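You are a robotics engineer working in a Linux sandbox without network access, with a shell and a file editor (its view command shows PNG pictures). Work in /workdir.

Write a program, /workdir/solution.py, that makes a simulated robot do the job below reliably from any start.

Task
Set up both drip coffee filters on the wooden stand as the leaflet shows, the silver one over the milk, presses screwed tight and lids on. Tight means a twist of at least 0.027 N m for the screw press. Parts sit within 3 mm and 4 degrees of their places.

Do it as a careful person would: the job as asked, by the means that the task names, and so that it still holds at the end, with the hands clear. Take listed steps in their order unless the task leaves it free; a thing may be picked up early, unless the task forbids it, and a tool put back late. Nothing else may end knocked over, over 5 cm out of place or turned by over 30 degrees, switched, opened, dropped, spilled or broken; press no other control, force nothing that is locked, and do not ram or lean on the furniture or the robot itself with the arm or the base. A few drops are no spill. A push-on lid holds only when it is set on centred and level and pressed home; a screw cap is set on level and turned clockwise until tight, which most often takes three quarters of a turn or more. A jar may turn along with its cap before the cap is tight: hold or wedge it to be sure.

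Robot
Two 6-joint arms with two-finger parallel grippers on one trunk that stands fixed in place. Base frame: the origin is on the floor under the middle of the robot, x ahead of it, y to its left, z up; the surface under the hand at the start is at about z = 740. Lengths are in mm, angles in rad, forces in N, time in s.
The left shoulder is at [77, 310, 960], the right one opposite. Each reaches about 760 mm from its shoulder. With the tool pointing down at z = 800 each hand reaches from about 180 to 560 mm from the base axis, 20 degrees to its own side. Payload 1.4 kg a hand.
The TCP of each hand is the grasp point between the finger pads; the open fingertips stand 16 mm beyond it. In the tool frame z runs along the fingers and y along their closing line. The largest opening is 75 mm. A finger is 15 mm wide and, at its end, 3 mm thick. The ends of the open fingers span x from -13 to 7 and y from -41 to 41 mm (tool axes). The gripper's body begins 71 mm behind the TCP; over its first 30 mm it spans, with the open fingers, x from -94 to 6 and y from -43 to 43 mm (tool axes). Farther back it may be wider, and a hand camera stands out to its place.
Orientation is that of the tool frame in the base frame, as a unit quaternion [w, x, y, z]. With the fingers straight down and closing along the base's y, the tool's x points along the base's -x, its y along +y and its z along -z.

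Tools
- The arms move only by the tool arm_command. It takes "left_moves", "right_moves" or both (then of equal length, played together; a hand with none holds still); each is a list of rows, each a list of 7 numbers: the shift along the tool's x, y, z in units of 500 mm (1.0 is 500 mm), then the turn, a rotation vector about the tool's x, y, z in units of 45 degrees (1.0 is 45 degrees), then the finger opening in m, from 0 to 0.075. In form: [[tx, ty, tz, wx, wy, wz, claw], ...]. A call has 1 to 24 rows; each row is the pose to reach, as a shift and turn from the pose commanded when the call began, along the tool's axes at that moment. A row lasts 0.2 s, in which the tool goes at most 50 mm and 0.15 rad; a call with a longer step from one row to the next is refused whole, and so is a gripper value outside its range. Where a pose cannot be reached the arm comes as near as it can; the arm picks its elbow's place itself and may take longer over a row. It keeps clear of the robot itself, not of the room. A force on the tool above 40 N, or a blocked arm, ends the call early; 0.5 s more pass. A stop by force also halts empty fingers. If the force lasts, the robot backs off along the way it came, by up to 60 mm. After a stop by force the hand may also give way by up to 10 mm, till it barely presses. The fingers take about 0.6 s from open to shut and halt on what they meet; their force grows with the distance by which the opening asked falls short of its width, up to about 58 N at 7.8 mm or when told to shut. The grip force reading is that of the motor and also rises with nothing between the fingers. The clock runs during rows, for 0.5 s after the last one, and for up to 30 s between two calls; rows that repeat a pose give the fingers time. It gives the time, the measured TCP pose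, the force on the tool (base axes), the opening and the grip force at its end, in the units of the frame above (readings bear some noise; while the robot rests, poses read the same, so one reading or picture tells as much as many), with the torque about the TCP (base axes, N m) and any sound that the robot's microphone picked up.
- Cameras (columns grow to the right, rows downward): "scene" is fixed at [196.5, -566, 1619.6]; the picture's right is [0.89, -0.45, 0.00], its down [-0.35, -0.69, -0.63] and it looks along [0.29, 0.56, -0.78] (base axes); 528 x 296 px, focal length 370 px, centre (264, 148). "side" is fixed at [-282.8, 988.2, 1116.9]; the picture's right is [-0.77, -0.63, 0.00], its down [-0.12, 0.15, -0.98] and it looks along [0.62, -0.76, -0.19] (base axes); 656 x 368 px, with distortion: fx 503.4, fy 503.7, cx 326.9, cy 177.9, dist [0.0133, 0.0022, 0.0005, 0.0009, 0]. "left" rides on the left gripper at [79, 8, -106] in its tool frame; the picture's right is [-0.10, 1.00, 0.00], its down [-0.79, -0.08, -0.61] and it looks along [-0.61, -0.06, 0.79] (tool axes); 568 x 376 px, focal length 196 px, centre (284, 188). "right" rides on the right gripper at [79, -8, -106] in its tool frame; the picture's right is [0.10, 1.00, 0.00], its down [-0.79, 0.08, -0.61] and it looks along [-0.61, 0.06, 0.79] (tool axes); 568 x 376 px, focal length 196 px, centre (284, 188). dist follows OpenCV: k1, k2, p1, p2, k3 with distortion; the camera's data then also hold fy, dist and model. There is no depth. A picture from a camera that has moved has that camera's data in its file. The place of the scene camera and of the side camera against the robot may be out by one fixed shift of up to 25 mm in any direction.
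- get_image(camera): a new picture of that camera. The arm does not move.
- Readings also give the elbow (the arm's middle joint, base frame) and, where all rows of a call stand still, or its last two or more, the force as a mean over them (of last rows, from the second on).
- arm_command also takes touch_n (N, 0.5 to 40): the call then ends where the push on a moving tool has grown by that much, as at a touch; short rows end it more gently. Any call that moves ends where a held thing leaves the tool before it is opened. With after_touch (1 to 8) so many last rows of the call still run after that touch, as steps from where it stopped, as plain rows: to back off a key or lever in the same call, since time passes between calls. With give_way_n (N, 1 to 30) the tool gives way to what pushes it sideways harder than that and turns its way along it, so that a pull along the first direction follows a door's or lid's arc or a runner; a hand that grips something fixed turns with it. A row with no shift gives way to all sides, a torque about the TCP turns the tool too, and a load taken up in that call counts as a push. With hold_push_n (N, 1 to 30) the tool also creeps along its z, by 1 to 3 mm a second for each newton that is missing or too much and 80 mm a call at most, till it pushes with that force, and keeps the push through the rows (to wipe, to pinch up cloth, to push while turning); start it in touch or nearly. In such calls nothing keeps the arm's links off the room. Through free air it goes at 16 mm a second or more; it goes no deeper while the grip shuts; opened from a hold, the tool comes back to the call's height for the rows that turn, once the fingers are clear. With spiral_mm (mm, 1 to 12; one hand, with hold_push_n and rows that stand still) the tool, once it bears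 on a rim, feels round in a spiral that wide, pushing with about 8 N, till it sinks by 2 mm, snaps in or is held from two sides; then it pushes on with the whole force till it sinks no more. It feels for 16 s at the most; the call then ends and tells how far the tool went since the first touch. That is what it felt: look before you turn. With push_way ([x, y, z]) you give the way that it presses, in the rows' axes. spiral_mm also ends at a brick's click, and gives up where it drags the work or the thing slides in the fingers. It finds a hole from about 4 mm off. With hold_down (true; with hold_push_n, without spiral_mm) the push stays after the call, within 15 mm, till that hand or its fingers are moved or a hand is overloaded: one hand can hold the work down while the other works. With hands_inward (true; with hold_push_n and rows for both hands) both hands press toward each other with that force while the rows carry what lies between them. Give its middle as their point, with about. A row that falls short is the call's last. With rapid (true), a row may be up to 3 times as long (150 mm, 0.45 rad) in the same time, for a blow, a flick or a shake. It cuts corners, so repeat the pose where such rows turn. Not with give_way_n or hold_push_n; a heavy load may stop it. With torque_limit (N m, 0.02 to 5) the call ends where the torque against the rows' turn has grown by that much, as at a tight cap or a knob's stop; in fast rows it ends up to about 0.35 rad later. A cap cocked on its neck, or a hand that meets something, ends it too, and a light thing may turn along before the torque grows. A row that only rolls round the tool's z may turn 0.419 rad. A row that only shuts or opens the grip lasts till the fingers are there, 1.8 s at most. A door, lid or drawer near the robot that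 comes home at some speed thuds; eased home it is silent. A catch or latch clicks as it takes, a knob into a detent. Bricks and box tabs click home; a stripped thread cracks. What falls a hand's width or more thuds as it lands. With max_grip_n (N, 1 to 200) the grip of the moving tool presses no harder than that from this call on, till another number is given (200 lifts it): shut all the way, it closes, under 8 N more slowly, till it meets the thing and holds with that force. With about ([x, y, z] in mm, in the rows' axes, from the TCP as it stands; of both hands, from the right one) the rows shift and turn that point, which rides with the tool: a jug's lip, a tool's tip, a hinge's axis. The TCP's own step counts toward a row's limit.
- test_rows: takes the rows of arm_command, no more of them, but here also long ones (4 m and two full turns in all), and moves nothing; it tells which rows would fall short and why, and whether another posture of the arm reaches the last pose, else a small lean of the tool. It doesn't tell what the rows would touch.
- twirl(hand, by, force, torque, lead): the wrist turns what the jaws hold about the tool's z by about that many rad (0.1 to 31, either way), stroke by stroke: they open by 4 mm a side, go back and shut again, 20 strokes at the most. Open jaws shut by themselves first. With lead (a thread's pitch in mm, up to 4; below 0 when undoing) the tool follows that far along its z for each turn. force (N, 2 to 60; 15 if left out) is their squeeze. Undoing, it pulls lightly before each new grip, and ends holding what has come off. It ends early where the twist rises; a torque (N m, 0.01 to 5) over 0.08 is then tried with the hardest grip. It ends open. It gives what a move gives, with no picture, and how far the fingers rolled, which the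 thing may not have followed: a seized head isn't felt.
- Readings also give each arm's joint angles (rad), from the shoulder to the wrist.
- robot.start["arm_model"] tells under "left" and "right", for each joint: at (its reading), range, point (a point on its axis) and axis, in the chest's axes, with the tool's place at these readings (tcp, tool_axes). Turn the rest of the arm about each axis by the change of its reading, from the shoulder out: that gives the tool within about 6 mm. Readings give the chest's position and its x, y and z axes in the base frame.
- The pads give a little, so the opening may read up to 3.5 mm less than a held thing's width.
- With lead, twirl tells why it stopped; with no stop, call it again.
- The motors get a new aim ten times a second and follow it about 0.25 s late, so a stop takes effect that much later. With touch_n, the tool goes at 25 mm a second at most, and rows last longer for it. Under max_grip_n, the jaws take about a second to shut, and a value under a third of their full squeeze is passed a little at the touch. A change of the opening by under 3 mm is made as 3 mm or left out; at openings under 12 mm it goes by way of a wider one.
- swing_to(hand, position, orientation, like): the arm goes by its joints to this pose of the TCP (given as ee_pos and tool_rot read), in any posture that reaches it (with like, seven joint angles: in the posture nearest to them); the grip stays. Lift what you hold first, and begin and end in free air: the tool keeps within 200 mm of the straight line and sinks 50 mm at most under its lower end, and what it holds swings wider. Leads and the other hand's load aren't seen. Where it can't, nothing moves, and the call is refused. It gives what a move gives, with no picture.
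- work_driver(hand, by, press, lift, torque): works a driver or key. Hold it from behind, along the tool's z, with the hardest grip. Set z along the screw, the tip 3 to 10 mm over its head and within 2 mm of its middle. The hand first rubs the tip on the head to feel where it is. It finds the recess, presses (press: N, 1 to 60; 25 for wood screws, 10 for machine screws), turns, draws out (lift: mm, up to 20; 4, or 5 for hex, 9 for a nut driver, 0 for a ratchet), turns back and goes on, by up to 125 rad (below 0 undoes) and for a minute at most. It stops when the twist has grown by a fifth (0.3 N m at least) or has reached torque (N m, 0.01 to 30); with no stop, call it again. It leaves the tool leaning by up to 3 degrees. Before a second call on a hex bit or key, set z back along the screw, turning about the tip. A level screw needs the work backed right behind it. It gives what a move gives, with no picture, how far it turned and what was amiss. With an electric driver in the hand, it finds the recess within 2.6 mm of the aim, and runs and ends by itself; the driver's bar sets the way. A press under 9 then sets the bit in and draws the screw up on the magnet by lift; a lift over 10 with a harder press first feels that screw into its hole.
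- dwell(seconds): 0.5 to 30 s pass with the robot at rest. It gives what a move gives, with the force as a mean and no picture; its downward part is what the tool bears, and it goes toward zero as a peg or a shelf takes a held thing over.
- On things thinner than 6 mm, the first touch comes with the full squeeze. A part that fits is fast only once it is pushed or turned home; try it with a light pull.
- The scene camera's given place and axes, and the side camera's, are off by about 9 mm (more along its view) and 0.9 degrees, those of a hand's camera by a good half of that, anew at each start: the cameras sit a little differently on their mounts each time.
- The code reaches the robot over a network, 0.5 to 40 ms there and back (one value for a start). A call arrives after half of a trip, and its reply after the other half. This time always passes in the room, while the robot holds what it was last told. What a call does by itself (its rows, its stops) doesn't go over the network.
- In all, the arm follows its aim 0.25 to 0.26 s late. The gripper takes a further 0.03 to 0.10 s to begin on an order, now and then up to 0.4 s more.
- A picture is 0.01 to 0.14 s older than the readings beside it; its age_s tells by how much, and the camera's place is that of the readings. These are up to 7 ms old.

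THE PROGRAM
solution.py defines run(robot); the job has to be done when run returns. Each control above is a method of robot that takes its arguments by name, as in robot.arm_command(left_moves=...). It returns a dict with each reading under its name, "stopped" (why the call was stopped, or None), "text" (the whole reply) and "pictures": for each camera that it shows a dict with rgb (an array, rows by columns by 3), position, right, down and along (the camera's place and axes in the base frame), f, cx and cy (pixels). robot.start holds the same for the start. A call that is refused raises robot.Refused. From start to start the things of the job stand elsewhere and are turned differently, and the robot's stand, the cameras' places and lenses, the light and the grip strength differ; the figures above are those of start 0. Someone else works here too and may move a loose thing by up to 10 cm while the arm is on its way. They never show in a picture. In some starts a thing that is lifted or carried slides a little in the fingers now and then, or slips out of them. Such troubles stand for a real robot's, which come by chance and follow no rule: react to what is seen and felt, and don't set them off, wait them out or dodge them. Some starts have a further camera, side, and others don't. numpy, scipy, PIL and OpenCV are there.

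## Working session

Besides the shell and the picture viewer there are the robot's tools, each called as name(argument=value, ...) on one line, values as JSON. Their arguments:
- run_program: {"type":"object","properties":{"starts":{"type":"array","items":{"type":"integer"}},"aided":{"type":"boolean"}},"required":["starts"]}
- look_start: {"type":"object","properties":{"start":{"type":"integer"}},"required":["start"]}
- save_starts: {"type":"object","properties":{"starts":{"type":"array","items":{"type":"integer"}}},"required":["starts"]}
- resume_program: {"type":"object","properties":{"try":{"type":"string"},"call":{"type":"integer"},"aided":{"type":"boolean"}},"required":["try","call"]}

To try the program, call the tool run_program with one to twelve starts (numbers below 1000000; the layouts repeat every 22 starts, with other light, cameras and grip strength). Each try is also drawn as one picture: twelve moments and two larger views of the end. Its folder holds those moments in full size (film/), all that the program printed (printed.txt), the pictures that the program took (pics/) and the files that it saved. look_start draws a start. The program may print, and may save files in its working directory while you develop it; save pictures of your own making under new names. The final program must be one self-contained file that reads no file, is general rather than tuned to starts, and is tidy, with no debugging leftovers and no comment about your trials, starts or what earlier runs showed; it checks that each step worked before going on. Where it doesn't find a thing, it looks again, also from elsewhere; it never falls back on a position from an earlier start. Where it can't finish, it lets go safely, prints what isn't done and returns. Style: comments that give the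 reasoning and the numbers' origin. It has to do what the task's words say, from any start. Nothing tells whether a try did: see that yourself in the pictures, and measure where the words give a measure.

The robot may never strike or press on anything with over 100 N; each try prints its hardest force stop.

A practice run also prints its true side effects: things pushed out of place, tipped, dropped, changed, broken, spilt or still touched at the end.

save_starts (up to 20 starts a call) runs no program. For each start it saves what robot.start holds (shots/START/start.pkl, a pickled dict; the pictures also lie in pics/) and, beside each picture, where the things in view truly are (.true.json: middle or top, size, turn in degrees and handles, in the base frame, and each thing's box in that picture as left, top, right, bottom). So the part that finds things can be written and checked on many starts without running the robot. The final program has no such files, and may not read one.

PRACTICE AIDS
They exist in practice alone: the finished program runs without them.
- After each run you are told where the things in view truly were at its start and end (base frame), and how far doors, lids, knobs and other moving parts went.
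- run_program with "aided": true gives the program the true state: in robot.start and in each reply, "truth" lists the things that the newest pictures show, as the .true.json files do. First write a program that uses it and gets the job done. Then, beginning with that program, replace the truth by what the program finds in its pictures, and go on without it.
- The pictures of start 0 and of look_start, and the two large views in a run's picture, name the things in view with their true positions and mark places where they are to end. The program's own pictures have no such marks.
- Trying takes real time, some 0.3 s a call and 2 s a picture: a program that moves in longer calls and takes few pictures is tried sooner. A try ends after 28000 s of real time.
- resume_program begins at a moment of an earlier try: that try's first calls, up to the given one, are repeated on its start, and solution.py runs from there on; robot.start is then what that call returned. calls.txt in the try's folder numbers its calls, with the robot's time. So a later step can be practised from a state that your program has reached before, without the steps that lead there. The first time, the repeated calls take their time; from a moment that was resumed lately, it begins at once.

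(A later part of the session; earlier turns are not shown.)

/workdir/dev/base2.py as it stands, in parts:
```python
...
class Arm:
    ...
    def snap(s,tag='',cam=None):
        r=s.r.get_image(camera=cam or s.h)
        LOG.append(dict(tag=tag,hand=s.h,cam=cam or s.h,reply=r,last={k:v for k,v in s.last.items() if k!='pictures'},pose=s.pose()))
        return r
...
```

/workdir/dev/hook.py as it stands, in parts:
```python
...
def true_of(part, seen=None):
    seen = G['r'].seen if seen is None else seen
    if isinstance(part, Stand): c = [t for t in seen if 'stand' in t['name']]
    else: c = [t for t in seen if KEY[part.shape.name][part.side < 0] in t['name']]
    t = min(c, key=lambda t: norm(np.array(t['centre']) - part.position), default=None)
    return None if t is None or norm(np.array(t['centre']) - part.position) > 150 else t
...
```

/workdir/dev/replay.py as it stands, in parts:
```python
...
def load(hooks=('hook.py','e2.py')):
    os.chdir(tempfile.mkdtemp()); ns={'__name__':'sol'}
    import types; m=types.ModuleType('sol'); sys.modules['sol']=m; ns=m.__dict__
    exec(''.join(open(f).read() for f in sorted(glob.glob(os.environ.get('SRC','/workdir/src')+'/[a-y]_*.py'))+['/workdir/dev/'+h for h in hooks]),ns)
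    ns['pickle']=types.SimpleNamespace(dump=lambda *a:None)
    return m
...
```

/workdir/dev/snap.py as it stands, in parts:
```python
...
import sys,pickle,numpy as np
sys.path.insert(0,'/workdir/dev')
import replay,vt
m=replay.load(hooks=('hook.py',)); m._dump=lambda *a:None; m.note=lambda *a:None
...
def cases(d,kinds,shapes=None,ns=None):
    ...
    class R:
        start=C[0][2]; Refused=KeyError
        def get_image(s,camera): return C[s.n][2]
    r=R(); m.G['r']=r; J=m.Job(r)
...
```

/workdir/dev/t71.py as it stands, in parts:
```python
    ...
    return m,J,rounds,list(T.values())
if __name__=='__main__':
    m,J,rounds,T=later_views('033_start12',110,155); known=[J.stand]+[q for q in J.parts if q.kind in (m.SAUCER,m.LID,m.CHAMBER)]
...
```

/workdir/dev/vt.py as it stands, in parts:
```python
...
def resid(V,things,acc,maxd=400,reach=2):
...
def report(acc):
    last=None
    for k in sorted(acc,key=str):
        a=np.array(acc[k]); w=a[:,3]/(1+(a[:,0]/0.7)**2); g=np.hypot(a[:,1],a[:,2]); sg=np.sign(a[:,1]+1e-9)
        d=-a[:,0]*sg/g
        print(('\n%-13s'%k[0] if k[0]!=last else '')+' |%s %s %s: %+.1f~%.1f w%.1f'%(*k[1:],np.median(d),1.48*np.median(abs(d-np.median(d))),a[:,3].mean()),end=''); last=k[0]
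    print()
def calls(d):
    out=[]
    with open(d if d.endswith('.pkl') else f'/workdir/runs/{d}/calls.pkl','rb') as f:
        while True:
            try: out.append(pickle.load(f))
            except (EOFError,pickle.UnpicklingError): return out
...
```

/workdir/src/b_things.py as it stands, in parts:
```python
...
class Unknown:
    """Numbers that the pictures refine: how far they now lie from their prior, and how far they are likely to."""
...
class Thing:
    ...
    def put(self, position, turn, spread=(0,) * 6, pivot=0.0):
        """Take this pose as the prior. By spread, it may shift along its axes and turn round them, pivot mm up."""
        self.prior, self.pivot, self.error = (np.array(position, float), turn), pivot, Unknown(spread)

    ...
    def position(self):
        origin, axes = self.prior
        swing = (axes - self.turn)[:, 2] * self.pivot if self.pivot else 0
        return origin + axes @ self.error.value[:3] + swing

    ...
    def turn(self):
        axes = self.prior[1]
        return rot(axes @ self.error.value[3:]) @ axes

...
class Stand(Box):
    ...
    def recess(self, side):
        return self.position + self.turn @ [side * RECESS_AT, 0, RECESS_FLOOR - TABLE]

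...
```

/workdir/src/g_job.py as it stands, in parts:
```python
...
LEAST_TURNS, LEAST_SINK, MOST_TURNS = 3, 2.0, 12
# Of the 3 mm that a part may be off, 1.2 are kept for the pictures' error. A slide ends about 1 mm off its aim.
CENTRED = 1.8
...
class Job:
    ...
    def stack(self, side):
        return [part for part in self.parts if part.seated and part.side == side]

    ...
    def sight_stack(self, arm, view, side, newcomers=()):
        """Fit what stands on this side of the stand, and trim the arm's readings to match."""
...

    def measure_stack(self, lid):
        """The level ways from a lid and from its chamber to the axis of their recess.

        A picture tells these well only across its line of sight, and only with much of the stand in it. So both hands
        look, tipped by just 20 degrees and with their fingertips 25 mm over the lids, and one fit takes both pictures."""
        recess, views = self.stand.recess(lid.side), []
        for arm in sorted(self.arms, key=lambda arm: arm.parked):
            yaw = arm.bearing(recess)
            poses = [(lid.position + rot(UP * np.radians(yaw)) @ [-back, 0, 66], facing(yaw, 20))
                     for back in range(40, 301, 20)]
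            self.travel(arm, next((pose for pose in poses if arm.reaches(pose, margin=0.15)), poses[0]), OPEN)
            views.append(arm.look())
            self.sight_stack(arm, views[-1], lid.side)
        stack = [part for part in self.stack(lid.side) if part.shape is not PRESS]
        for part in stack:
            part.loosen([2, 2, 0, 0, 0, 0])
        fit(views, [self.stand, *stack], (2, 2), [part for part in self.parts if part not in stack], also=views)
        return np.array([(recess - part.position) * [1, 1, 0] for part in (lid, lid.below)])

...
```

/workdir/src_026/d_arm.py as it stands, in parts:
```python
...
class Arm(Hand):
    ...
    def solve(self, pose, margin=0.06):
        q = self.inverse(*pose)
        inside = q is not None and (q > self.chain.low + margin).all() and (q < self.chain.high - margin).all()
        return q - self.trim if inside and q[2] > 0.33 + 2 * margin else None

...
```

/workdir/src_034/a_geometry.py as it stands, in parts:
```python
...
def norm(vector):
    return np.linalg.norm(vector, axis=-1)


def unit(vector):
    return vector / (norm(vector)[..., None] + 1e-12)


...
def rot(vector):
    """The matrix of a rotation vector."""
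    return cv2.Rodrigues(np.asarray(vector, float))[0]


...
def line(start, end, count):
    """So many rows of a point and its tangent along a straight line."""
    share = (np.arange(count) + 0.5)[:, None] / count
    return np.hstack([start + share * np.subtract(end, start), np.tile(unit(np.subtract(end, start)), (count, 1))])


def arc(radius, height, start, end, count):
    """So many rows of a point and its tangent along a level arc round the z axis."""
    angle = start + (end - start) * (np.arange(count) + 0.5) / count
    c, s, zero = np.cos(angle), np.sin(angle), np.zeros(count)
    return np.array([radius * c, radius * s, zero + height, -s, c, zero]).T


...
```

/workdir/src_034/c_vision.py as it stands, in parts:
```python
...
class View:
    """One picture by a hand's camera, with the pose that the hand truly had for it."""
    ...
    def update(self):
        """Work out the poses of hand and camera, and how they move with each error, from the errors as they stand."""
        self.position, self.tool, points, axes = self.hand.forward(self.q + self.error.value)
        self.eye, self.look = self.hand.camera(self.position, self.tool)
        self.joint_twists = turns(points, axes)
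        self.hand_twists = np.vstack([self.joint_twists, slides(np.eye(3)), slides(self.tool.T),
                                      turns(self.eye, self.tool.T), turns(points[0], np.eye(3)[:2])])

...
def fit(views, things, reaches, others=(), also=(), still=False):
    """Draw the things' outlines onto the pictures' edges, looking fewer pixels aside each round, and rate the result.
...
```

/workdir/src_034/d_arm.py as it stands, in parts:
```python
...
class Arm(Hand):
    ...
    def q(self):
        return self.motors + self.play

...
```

View /workdir/pics/a.png

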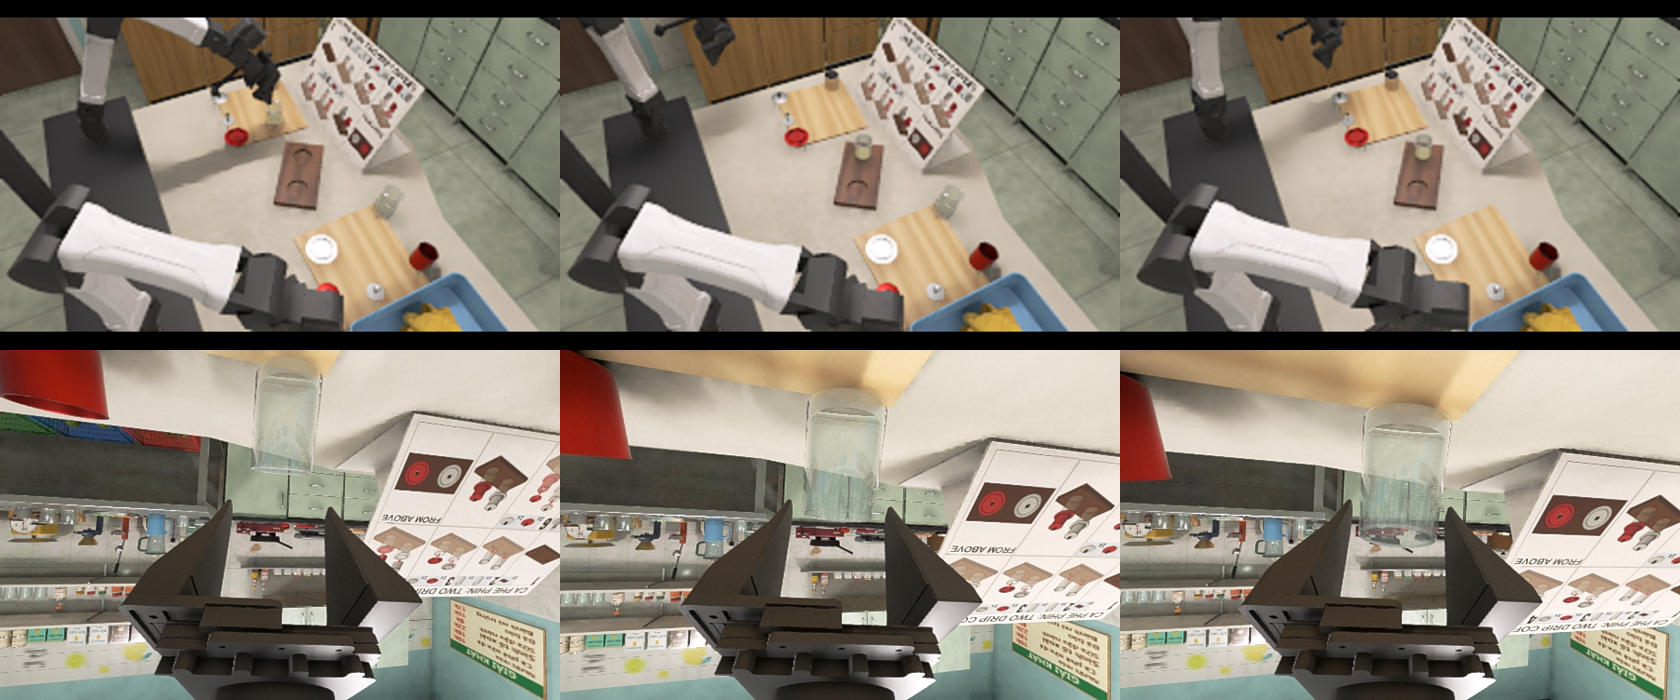

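```bash
cd /workdir; cat > dev/t82.py <<'E'
"""offline variants of measure_stack on run 036"""
import sys,pickle,copy; sys.path.insert(0,'/workdir/dev')
import numpy as np,snap,vt
from snap import m
def dataset(runs):
    for d in runs:
        C=vt.calls(d); D={x['n']:x for x in pickle.load(open(f'/workdir/runs/{d}/data.pkl','rb')) if x['kind']=='centre'}
        for name,n,J,arm,lid in snap.cases(d,('measure_stack',)):
            ks=[i for i in range(n,min(n+20,len(C))) if C[i][0]=='get_image'][:2]
            if len(ks)<2 or ks[1] not in D or len(D[ks[1]]['true'])<2: continue
            P=[]
            for k in ks:
                a=J.arms[C[k][1]['camera']=='right']; r=C[k-1][2]
                P.append((a,C[k][2]['pictures'][a.name],r))
            yield d,n,J,lid,P,np.array(D[ks[1]]['true']),D[ks[1]]['mine']
def views_of(J,lid,P):
    V=[]; single=[]
    for a,p,r in P:
        a.reading=r; a.trim=np.zeros(6); a.play=np.zeros(6); v=m.View(a,p,75.); J.sight_stack(a,v,lid.side); V.append(v); single.append([q.position.copy() for q in (lid,lid.below)])
    return V,np.array(single)
if __name__=='__main__':
    out=[]
    for d,n,J,lid,P,true,mine in dataset(['036_start%d'%s for s in (77,73,76,78,58,53)]):
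        rec=J.stand.recess(lid.side); V,single=views_of(J,lid,P); stack=[p for p in J.stack(lid.side) if p.shape is not m.PRESS]; others=[p for p in J.parts if p not in stack]
        res={'run':mine}; off=lambda:np.array([(p.position-rec)[:2] for p in (lid,lid.below)])
        A=np.array([m.unit(np.cross(m.UP,lid.position-v.eye))[:2] for v in V])
        res['lines']=np.array([np.linalg.solve(A,[A[k]@(single[k,j]-rec)[:2] for k in (0,1)]) for j in (0,1)])
        saved=[v.error.value.copy() for v in V]; z=[p.position[2] for p in stack]; l=lid.position.copy()
        for key,spread,reach in (('zfree',[2,2,2,0,0,0],(2,2)),('zfree3',[3,3,3,0,0,0],(3,2,2))):
            for v,e in zip(V,saved): v.error.value[:]=e; v.update()
            for i,(p,h) in enumerate(zip(stack,z)): p.put([*(rec[:2]+(l-rec)[:2]*[.3,.6,1,1][i]),h],np.eye(3),spread)
            m.fit(V,[J.stand,*stack],reach,others,also=V); res[key]=off(); res[key+'_z']=np.array([p.position[2]-h for p,h in zip(stack,z)])
        out.append((d,lid.side,true,res))
    pickle.dump(out,open('/tmp/t82.pkl','wb'))
    for key in ('run','lines','zfree','zfree3'):
        E=np.array([r[key]-t for _,_,t,r in out]); print(key,len(E),'mean',E.mean(0).round(2).tolist(),'rms',np.sqrt((E**2).mean(0)).round(2).tolist())
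        for d in sorted({o[0] for o in out}):
            print('    ',d[-2:],*['%s~%s'%(e.mean(0).ravel(),e.std(0).ravel()) for s in (1,-1) for e in [np.array([r[key]-t for dd,ss,t,r in out if dd==d and ss==s])]]) if key in('lines','zfree') else 0
    print(np.array([r['zfree_z'] for *_,r in out]).mean(0))
E
time python dev/t82.py
```

```text
run 102 mean [[1.43, 0.05], [-0.22, -0.93]] rms [[1.62, 0.56], [1.92, 1.76]]
lines 102 mean [[0.55, 0.14], [-0.24, -0.82]] rms [[1.01, 0.78], [1.9, 1.8]]
     53 [-0.1  0.5 -1.1 -1.6]~[0.6 0.5 1.7 1.3] [ 0.6 -1.   0.4 -1. ]~[0.6 0.4 1.2 0.5]
     58 [-0.5  0.5 -1.3 -0.2]~[0.8 0.6 1.9 1.3] [ 0.7  0.3  0.5 -0.2]~[0.7 0.6 1.8 0.8]
     73 [ 1.2 -0.3  0.8 -0.6]~[0.4 0.6 0.4 0.6] [0.3 0.4 0.3 0.7]~[0.6 0.6 1.5 2.3]
     76 [0.7 0.3 0.2 0.2]~[0.6 0.6 1.1 0.7] [ 0.9 -0.6  1.3 -1.2]~[0.6 0.9 1.7 1.2]
     77 [ 1.   0.5 -0.9 -0.5]~[0.5 0.6 1.1 1.1] [ 0.6  0.4 -0.1 -1.9]~[0.4 0.4 1.1 1.9]
     78 [ 0.4 -0.  -1.9 -1.7]~[0.6 0.7 1.9 1.7] [ 1.7  0.   1.6 -0.1]~[0.8 0.9 1.7 1.5]
zfree 102 mean [[0.83, -0.04], [0.89, -0.09]] rms [[1.22, 0.56], [1.39, 0.81]]
     53 [-0.2  0.2  0.2 -0.1]~[0.3 0.4 0.5 0.5] [ 1.4 -1.1  1.7 -0.8]~[0.4 0.3 1.  0.7]
     58 [-0.2  0.4  0.4  1. ]~[0.3 0.3 0.7 0.8] [1.3 0.4 1.3 0.1]~[0.2 0.2 0.5 0.4]
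     73 [ 1.1 -0.3  0.7 -0.6]~[0.2 0.3 0.2 0.2] [0.4 0.4 0.4 0.5]~[0.2 0.4 0.5 0.6]
     76 [1.1 0.4 0.5 0.2]~[0.4 0.3 0.3 0.3] [ 0.8 -0.7  0.8 -1.1]~[0.5 0.3 0.5 0.6]
     77 [ 1.9  0.2  2.1 -0. ]~[0.3 0.4 0.9 0.7] [0.7 0.3 0.5 0.4]~[0.3 0.2 0.4 0.5]
     78 [ 0.2 -0.4 -0.1 -0.2]~[0.3 0.3 0.5 0.4] [ 2.5 -0.4  2.7 -0.8]~[0.3 0.4 0.8 0.5]
zfree3 102 mean [[0.7, -0.05], [0.53, -0.04]] rms [[1.14, 0.56], [1.06, 0.67]]
[0.  0.7 0.2 1.1]
real	0m30.701s
user	0m29.561s
sys	0m1.372s
```

```bash
cd /workdir; cat > dev/t83.py <<'E'
"""more variants of measure_stack"""
import sys,pickle,copy; sys.path.insert(0,'/workdir/dev')
import numpy as np,snap,vt,t82
from snap import m
out=[]; acc={}
for d,n,J,lid,P,true,mine in t82.dataset(['036_start%d'%s for s in (77,73,76,78,58,53)]):
    V,single=t82.views_of(J,lid,P); stack=[p for p in J.stack(lid.side) if p.shape is not m.PRESS]; others=[p for p in J.parts if p not in stack]
    T={t['name']:t for a,p,r in P for t in r['truth'] if 'size' in t}; m.G['r'].seen=list(T.values()); u=m.true_of(J.stand); tp=[m.true_of(p) for p in stack]
    if not u or not all(tp): continue
    c=np.array(u['centre'],float); dd=m.rot(m.UP*np.radians(u['yaw']))[:,0]*60; tr=np.array([(t['centre']-min(c+dd,c-dd,key=lambda p:m.norm(p[:2]-t['centre'][:2])))[:2] for t in tp])
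    saved=[v.error.value.copy() for v in V]; z=[p.position[2] for p in stack]; l=lid.position.copy(); S=J.stand.position,J.stand.turn; res={}; rec=J.stand.recess(lid.side)
    for key,st,vs,reach in (('base',0,1,(3,2,2)),('standfree',1,1,(3,2,2)),('loose',0,3,(3,2,2)),('sf_tight',1,.5,(3,2,2)),('sf_fine',1,1,(3,2,2,1))):
        J.stand.put(*S,np.array([3,3,3,0,0,.01])*st)
        for v,e in zip(V,saved): v.error=m.Unknown(2*m.VIEW_SPREAD*vs); v.error.value[:]=e; v.update()
        for i,(p,h) in enumerate(zip(stack,z)): p.put([*(rec[:2]+(l-rec)[:2]*[.3,.6,1,1][i]),h],np.eye(3),[3,3,3,0,0,0])
        m.fit(V,[J.stand,*stack],reach,others,also=V); res[key]=np.array([(p.position-J.stand.recess(lid.side))[:2] for p in stack])-tr
        if key=='standfree': vt.resid(V,[J.stand],acc)
    out.append((d,lid.side,rec[0]>S[0][0],res))
for key in out[0][3]:
    for far in (True,False):
        G={}
        for d,s,f,r in out:
            if f==far: G.setdefault((d,s),[]).append(r[key])
        M=np.array([np.mean(g,0) for g in G.values()]); sd=np.mean([np.std(g,0) for g in G.values()],0)
        print('%-10s'%key,'far ' if far else 'near','mean',M.mean(0).ravel(),'between',M.std(0).ravel(),'within',sd.ravel())
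vt.report(acc)
E
time python dev/t83.py
```

```text
base       far  mean [ 0.1 -0.2  0.8 -0.1  1.1 -0.3  1.4 -0.2] between [0.6 0.7 0.5 0.6 0.7 0.4 0.5 0.5] within [0.6 0.2 0.3 0.3 0.4 0.3 0.3 0.3]
base       near mean [-0.4  0.  -0.2  0.2  0.1  0.1  0.2  0. ] between [0.5 0.6 0.3 0.5 0.4 0.6 0.4 0.4] within [0.2 0.1 0.2 0.2 0.4 0.4 0.3 0.3]
standfree  far  mean [-0.  -0.2  0.8 -0.1  1.  -0.3  1.3 -0.2] between [0.7 0.7 0.5 0.5 0.7 0.4 0.5 0.5] within [0.6 0.2 0.3 0.3 0.4 0.3 0.3 0.3]
standfree  near mean [-0.3  0.  -0.1  0.2  0.1  0.1  0.2  0. ] between [0.6 0.6 0.4 0.5 0.5 0.6 0.6 0.4] within [0.2 0.1 0.2 0.2 0.3 0.4 0.3 0.3]
loose      far  mean [ 0.1 -0.2  1.1 -0.2  1.4 -0.4  1.8 -0.3] between [0.6 0.7 0.5 0.6 0.7 0.5 0.6 0.6] within [0.6 0.2 0.3 0.3 0.4 0.3 0.3 0.3]
loose      near mean [-0.3  0.  -0.1  0.1  0.2  0.1  0.3 -0. ] between [0.6 0.5 0.4 0.5 0.5 0.6 0.6 0.5] within [0.2 0.1 0.2 0.2 0.4 0.4 0.3 0.3]
sf_tight   far  mean [ 0.1 -0.2  0.7 -0.1  1.  -0.3  1.3 -0.1] between [0.7 0.6 0.5 0.5 0.7 0.4 0.5 0.4] within [0.6 0.2 0.3 0.3 0.4 0.3 0.3 0.3]
sf_tight   near mean [-0.3  0.  -0.1  0.2  0.2  0.1  0.3  0. ] between [0.6 0.6 0.4 0.6 0.5 0.7 0.5 0.5] within [0.2 0.1 0.2 0.2 0.4 0.4 0.3 0.3]
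sf_fine    far  mean [-0.  -0.2  0.8 -0.1  1.  -0.3  1.3 -0.2] between [0.6 0.6 0.5 0.6 0.7 0.4 0.6 0.5] within [0.6 0.2 0.3 0.3 0.4 0.3 0.3 0.3]
sf_fine    near mean [-0.3  0.  -0.1  0.2  0.1  0.1  0.2  0. ] between [0.6 0.6 0.5 0.5 0.6 0.6 0.6 0.4] within [0.1 0.1 0.2 0.2 0.3 0.3 0.3 0.3]

stand         |recess 0 far: +0.0~1.4 w0.5 |recess 0 near: +0.0~0.6 w0.8 |x 1 near: -0.3~0.5 w0.9 |x 21 far: +0.0~0.5 w0.7 |x 21 near: +0.3~0.4 w0.9 |y 1 near: -0.5~0.3 w1.0 |y 21 far: -0.0~0.6 w0.6 |y 21 near: +0.4~0.3 w0.8
real	0m57.655s
user	0m56.777s
sys	0m1.051s
```

```bash
cd /workdir; cat > dev/t84.py <<'E'
"""stand edge model variants for measure_stack"""
import sys,pickle,copy; sys.path.insert(0,'/workdir/dev')
import numpy as np,snap,vt,t82
from snap import m
PAR={}
def edges(self, eye, step):
    eye, top = (eye - self.position) @ self.turn, 21.
    pieces = [m.arc(m.RECESS_RADIUS, top, 0, 2 * np.pi, int(185 / step)) + [x, 0, 0, 0, 0, 0] for x in (60, -60)]
    for a, b in zip(self.corners, np.roll(self.corners, -1, 0)):
        faces_eye = (eye[:2] - a) @ m.unit(a + b) > 0
        for height in PAR['near'] if faces_eye else PAR['far']:
            pieces.append(m.line([*a, height], [*b, height], int(m.norm(b - a) / step / 2)))
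    local = np.vstack(pieces)
    return self.position + local[:, :3] @ self.turn.T, local[:, 3:] @ self.turn.T
old=m.Stand.edges
VAR={'base':((21,1.2),(21,)),'low2':((21,2.2),(21,)),'both':((20.5,1.9),(21,)),'top20':((20,1.2),(21,)),'nolow':((21,),(21,)),'all':((20.3,1.9),(20.3,))}
m.Stand.hides=lambda self,eye,points:(abs(((points - self.position) @ self.turn)[:, :2]) < m.STAND_HALF - 1).all(1) & (points[:, 2] < 760.5)
out=[]; acc={k:{} for k in VAR}
for d,n,J,lid,P,true,mine in list_ if 0 else t82.dataset(['036_start%d'%s for s in (77,73,76,78,58,53)]):
    if n%2: continue
    m.Stand.edges=old; V,single=t82.views_of(J,lid,P); m.Stand.edges=edges
    stack=[p for p in J.stack(lid.side) if p.shape is not m.PRESS]; others=[p for p in J.parts if p not in stack]
    T={t['name']:t for a,p,r in P for t in r['truth'] if 'size' in t}; m.G['r'].seen=list(T.values()); u=m.true_of(J.stand); tp=[m.true_of(p) for p in stack]
    if not u or not all(tp): continue
    c=np.array(u['centre'],float); dd=m.rot(m.UP*np.radians(u['yaw']))[:,0]*60; tr=np.array([(t['centre']-min(c+dd,c-dd,key=lambda p:m.norm(p[:2]-t['centre'][:2])))[:2] for t in tp])
    saved=[v.error.value.copy() for v in V]; z=[p.position[2] for p in stack]; l=lid.position.copy(); S=J.stand.position,J.stand.turn; res={}; rec=J.stand.recess(lid.side)
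    for key,(PAR['near'],PAR['far']) in VAR.items():
        for v,e in zip(V,saved): v.error.value[:]=e; v.update()
        for i,(p,h) in enumerate(zip(stack,z)): p.put([*(rec[:2]+(l-rec)[:2]*[.3,.6,1,1][i]),h],np.eye(3),[3,3,3,0,0,0])
        m.fit(V,[J.stand,*stack],(3,2,2),others,also=V); res[key]=np.array([(p.position-J.stand.recess(lid.side))[:2] for p in stack])-tr
        res[key]=np.vstack([res[key],[stack[1].position[2]-z[1],stack[3].position[2]-z[3]]])
        vt.resid(V,[J.stand],acc[key])
    out.append((d,lid.side,rec[0]>S[0][0],res))
for key in out[0][3]:
    for far in (True,False):
        G={}
        for d,s,f,r in out:
            if f==far: G.setdefault((d,s),[]).append(r[key])
        M=np.array([np.mean(g,0) for g in G.values()])
        print('%-6s'%key,'far ' if far else 'near','mean',M.mean(0).ravel(),'between',M.std(0).ravel()[4:8],end='' if not far else '\n')
    vt.report(acc[key])
E
sed -i 's/list_ if 0 else //' dev/t84.py; time python dev/t84.py | cut -c1-230
```

```text
base   far  mean [-0.  -0.2  0.8 -0.   1.1 -0.3  1.4 -0.2  0.6  1.1] between [0.6 0.4 0.7 0.5]
base   near mean [-0.4  0.  -0.2  0.1  0.2  0.1  0.2  0.1  1.1  1.3] between [0.4 0.6 0.4 0.4]
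stand         |recess 0 far: +0.0~1.4 w0.5 |recess 0 near: -0.0~0.6 w0.8 |x 1 near: -0.3~0.5 w0.9 |x 21 far: +0.0~0.6 w0.7 |x 21 near: +0.3~0.4 w0.9 |y 1 near: -0.5~0.3 w1.0 |y 21 far: +0.0~0.6 w0.6 |y 21 near: +0.4~0.3 w0.8
low2   far  mean [-0.1 -0.1  0.8  0.   1.1 -0.3  1.4 -0.1  0.7  1.1] between [0.6 0.4 0.6 0.4]
low2   near mean [-0.3  0.  -0.2  0.1  0.2  0.   0.2  0.1  1.2  1.3] between [0.4 0.6 0.4 0.4]
stand         |recess 0 far: +0.0~1.4 w0.5 |recess 0 near: -0.0~0.6 w0.8 |x 2 near: -0.1~0.3 w0.9 |x 21 far: +0.0~0.5 w0.7 |x 21 near: +0.3~0.4 w0.9 |y 2 near: -0.3~0.2 w1.0 |y 21 far: +0.0~0.6 w0.6 |y 21 near: +0.4~0.3 w0.8
both   far  mean [-0.1 -0.1  0.8  0.   1.1 -0.3  1.4 -0.1  0.6  1.1] between [0.6 0.4 0.6 0.4]
both   near mean [-0.4  0.  -0.2  0.1  0.2  0.   0.2  0.1  1.1  1.3] between [0.4 0.6 0.4 0.4]
stand         |recess 0 far: +0.0~1.5 w0.5 |recess 0 near: +0.0~0.6 w0.8 |x 2 near: -0.2~0.3 w0.9 |x 20 near: +0.1~0.4 w0.9 |x 21 far: +0.0~0.5 w0.7 |x 21 near: +0.3~0.4 w0.9 |y 2 near: -0.3~0.2 w1.0 |y 20 near: +0.3~0.3 w0.8 |y 2
top20  far  mean [-0.  -0.2  0.8  0.   1.1 -0.3  1.4 -0.2  0.6  1.1] between [0.6 0.4 0.7 0.5]
top20  near mean [-0.4  0.  -0.3  0.1  0.1  0.1  0.1  0.1  1.   1.3] between [0.4 0.6 0.4 0.4]
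stand         |recess 0 far: +0.0~1.5 w0.5 |recess 0 near: +0.0~0.7 w0.8 |x 1 near: -0.2~0.4 w0.9 |x 20 near: +0.2~0.4 w0.9 |x 21 far: +0.0~0.6 w0.7 |y 1 near: -0.4~0.2 w1.0 |y 20 near: +0.2~0.3 w0.8 |y 21 far: -0.0~0.7 w0.6
nolow  far  mean [-0.2 -0.1  0.8 -0.   1.1 -0.3  1.4 -0.2  0.8  1.1] between [0.6 0.3 0.6 0.4]
nolow  near mean [-0.4 -0.  -0.2  0.1  0.1 -0.   0.2 -0.   1.4  1.4] between [0.3 0.6 0.4 0.4]
stand         |recess 0 far: +0.0~1.4 w0.5 |recess 0 near: -0.1~0.5 w0.8 |x 21 far: +0.0~0.5 w0.7 |x 21 near: +0.1~0.3 w0.9 |y 21 far: +0.0~0.6 w0.7 |y 21 near: +0.1~0.2 w0.8
all    far  mean [-0.1 -0.1  0.8  0.   1.1 -0.3  1.4 -0.1  0.4  0.8] between [0.6 0.4 0.6 0.4]
all    near mean [-0.4  0.  -0.2  0.1  0.2  0.   0.2  0.   0.9  1. ] between [0.4 0.6 0.4 0.4]
stand         |recess 0 far: -0.0~1.4 w0.5 |recess 0 near: +0.1~0.6 w0.8 |x 2 near: -0.1~0.3 w0.9 |x 20 far: +0.2~0.5 w0.7 |x 20 near: +0.2~0.3 w0.9 |y 2 near: -0.3~0.2 w1.0 |y 20 far: +0.0~0.6 w0.6 |y 20 near: +0.3~0.3 w0.8
real	0m29.274s
user	0m28.666s
sys	0m0.658s
```

```bash
cd /workdir && ls && wc -l solution_034.py solution.py && diff -r src src_034 | head -300
```

```text
__pycache__
dev
pics
runs
shots
solution.py
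solution_034.py
src
src_020
src_024
src_025
src_026
src_027
src_028
src_031
src_032
src_033
src_034
start0
  2011 solution_034.py
  2159 solution.py
  4170 total
diff -r src/b_things.py src_034/b_things.py
68c68
<             walls=[(22.5, 0, 6), (29, 6, 7), (6.5, 13, 25)], discs=[(28.6, 7), (18, 10), (6.5, 24)],
---
>             walls=[(22.5, 0, 6), (29, 6, 7), (6.5, 13, 25)], discs=[(28.6, 6.5), (18, 10), (6.5, 24)],
diff -r src/g_job.py src_034/g_job.py
30,32d29
< # Of the 3 mm that a part may be off, 1.2 are kept for the pictures' error. A slide ends about 1 mm off its aim.
< CENTRED = 1.8
< MOST_SLIDES = 8
250,268d246
<     def measure_stack(self, lid):
<         """The level ways from a lid and from its chamber to the axis of their recess.
< 
<         A picture tells these well only across its line of sight, and only with much of the stand in it. So both hands
<         look, tipped by just 20 degrees and with their fingertips 25 mm over the lids, and one fit takes both pictures."""
<         recess, views = self.stand.recess(lid.side), []
<         for arm in sorted(self.arms, key=lambda arm: arm.parked):
<             yaw = arm.bearing(recess)
<             poses = [(lid.position + rot(UP * np.radians(yaw)) @ [-back, 0, 66], facing(yaw, 20))
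<                      for back in range(40, 301, 20)]
<             self.travel(arm, next((pose for pose in poses if arm.reaches(pose, margin=0.15)), poses[0]), OPEN)
<             views.append(arm.look())
<             self.sight_stack(arm, views[-1], lid.side)
<         stack = [part for part in self.stack(lid.side) if part.shape is not PRESS]
<         for part in stack:
<             part.loosen([2, 2, 0, 0, 0, 0])
<         fit(views, [self.stand, *stack], (2, 2), [part for part in self.parts if part not in stack], also=views)
<         return np.array([(recess - part.position) * [1, 1, 0] for part in (lid, lid.below)])
< 
522,550d499
<     def slide(self, lid, way):
<         """Close the jaws on the lid's knob a little off its middle, which slides it along their closing line."""
<         obstacles, options = self.obstacles(lid, lid.position), []
<         for arm, aside, tilt in itertools.product(self.arms, range(-80, 81, 10), range(15, 51, 5)):
<             pose = stance(planned_hold(LID, tilt), lid.position + way, UP, arm.bearing(lid.position) + aside)
<             # Of the easy poses, take one whose closing line runs along the way.
<             cost = strain(arm, [pose, backed(pose, 60)], hand_balls(LID.opening), obstacles)
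<             options.append((cost + abs(tilt - 25) / 15 + abs(aside) / 60 - 20 * (pose[1][:, 1] @ unit(way)) ** 2,
<                             arm, pose))
<         cost, arm, pose = min(options, key=lambda option: option[0])
<         if not np.isfinite(cost):
<             return
<         across = pose[1][:, 1]
<         self.travel(arm, backed(pose, 60), LID.opening)
<         self.sight_stack(arm, arm.look(), lid.side)
<         arm.move(backed(pose, 15), pose, speed=10)
<         for _ in range(6):
<             # From so close by too little of the stand is in view, so the way counts from the lid.
<             self.sight_stack(arm, arm.look(), lid.side)
<             pad = arm.pose[0] + arm.pose[1] @ PAD
<             miss = (lid.position + way - pad) @ across
<             note("jaws", arm.name, way[:2], round(way @ across, 1), round(miss, 1), across[:2].round(2).tolist(), round(cost, 1))
<             if abs(miss) < 0.7:
<                 break
<             arm.nudge(pad, across * miss)
<         arm.grip(0, max_grip_n=SQUEEZE)
<         arm.grip(LID.opening)
<         arm.move(backed(arm.pose, 15), backed(arm.pose, 60), speed=12)
< 
552,556c501,517
<         """Turning and setting in drive each part to the edge of its play, up to 6 mm in all, so slide the stack back."""
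<         for _ in range(MOST_SLIDES):
<             ways = self.measure_stack(lid)
<             note("centre", lid, ways)
<             if norm(ways).max() < CENTRED:
---
>         """Turning and setting in drive each part to the edge of its play, up to 5 mm in all at the lid.
> 
>         Jaws that close on its knob right over the recess slide the stack back, along their closing line."""
>         recess, obstacles, options = self.stand.recess(lid.side), self.obstacles(lid, lid.position), []
>         for arm, aside in itertools.product(self.arms, range(-80, 81, 10)):
>             home, yaw = [*recess[:2], lid.position[2]], arm.bearing(recess) + aside
>             poses = {tilt: stance(planned_hold(LID, tilt), home, UP, yaw) for tilt in range(15, 51, 5)}
>             costs = {tilt: strain(arm, [pose, backed(pose, 60)], hand_balls(LID.opening), obstacles)
>                      + abs(tilt - 25) / 15 + abs(aside) / 60 + arm.parked for tilt, pose in poses.items()}
>             tilt = min(costs, key=costs.get)
>             options.append((costs[tilt], arm, poses[tilt], poses[tilt][1][:, 1]))
>         # Two easy poses whose closing lines cross take turns, till the lid is seen within 1 mm from both.
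>         pair = min(itertools.combinations(options, 2),
>                    key=lambda pair: pair[0][0] + pair[1][0] + 10 * (pair[0][3] @ pair[1][3]) ** 2)
>         pair, good = sorted(pair, key=lambda option: option[1].parked), 0
>         for cost, arm, pose, across in (pair * 3)[:5]:
>             if good == 2 or not np.isfinite(cost):
558,559c519,539
<             # The chamber follows once the lid has used up its 1.5 mm of play, so let them end to either side of the axis.
<             self.slide(lid, ways[0] + unit(ways[1]) * np.clip(norm(ways[1]) - 0.75, 0, 0.75))
---
>             self.travel(arm, backed(pose, 60), LID.opening)
>             self.sight_stack(arm, arm.look(), lid.side)
>             # Only the way across the line of sight is seen to 1 mm. From close by too little of the stand is in
>             # view, so there it counts from the lid.
>             slide = (recess - lid.position) @ across
>             note("centre", arm, lid, lid.position - recess, across)
>             good = good + 1 if abs(slide) < 1.0 else 0
>             if good:
>                 continue
>             arm.move(backed(pose, 15), pose, speed=10)
>             for _ in range(4):
>                 self.sight_stack(arm, arm.look(), lid.side)
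>                 pad = arm.pose[0] + arm.pose[1] @ PAD
>                 miss = (lid.position - pad) @ across + slide
>                 note("jaws", round(slide, 1), round(miss, 1), across, (arm.pose[0] - pose[0])[2].round(1))
>                 if abs(miss) < 0.7:
>                     break
>                 arm.nudge(pad, across * miss)
>             arm.grip(0, max_grip_n=SQUEEZE)
>             arm.grip(LID.opening)
>             arm.move(backed(arm.pose, 15), backed(arm.pose, 60), speed=12)
```

```bash
cd /workdir && cp solution.py solution_practice_036.py && cp solution_034.py solution.py && ps aux | head -20
```

```text
USER       PID %CPU %MEM    VSZ   RSS TTY      STAT START   TIME COMMAND
root         1  0.4  0.3  67392 14660 ?        S<Ll Dec29   5:53 /process_api --firecracker-init --addr 0.0.0.0:2024 --max-ws-buffer-size 32768 --block-local-connections --log-vsock-port 5002 --control-vsock-port 5001 --listen-vsock-port 2024 --tcp-readiness-only --auth-required
root         2  0.0  0.0      0     0 ?        S    Dec29   0:00 [kthreadd]
root         3  0.0  0.0      0     0 ?        S    Dec29   0:00 [pool_workqueue_release]
root         4  0.0  0.0      0     0 ?        I<   Dec29   0:00 [kworker/R-rcu_gp]
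root         5  0.0  0.0      0     0 ?        I<   Dec29   0:00 [kworker/R-sync_wq]
root         6  0.0  0.0      0     0 ?        I<   Dec29   0:00 [kworker/R-kvfree_rcu_reclaim]
root         7  0.0  0.0      0     0 ?        I<   Dec29   0:00 [kworker/R-slub_flushwq]
root         8  0.0  0.0      0     0 ?        I<   Dec29   0:00 [kworker/R-netns]
root        10  0.0  0.0      0     0 ?        I<   Dec29   0:00 [kworker/0:0H-kblockd]
root        13  0.0  0.0      0     0 ?        I<   Dec29   0:00 [kworker/R-mm_percpu_wq]
root        14  0.0  0.0      0     0 ?        S    Dec29   0:00 [ksoftirqd/0]
root        15  0.0  0.0      0     0 ?        I    Dec29   0:07 [rcu_preempt]
root        16  0.0  0.0      0     0 ?        S    Dec29   0:00 [rcu_exp_par_gp_kthread_worker/0]
root        17  0.0  0.0      0     0 ?        S    Dec29   0:00 [rcu_exp_gp_kthread_worker]
root        18  0.0  0.0      0     0 ?        S    Dec29   0:00 [migration/0]
root        19  0.0  0.0      0     0 ?        I<   Dec29   0:00 [kworker/R-vmap_drain]
root        20  0.0  0.0      0     0 ?        I<   Dec29   0:00 [kworker/R-vmap_drain_helpers]
root        21  0.0  0.0      0     0 ?        S    Dec29   0:00 [cpuhp/0]
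root        22  0.0  0.0      0     0 ?        S    Dec29   0:00 [cpuhp/1]
```

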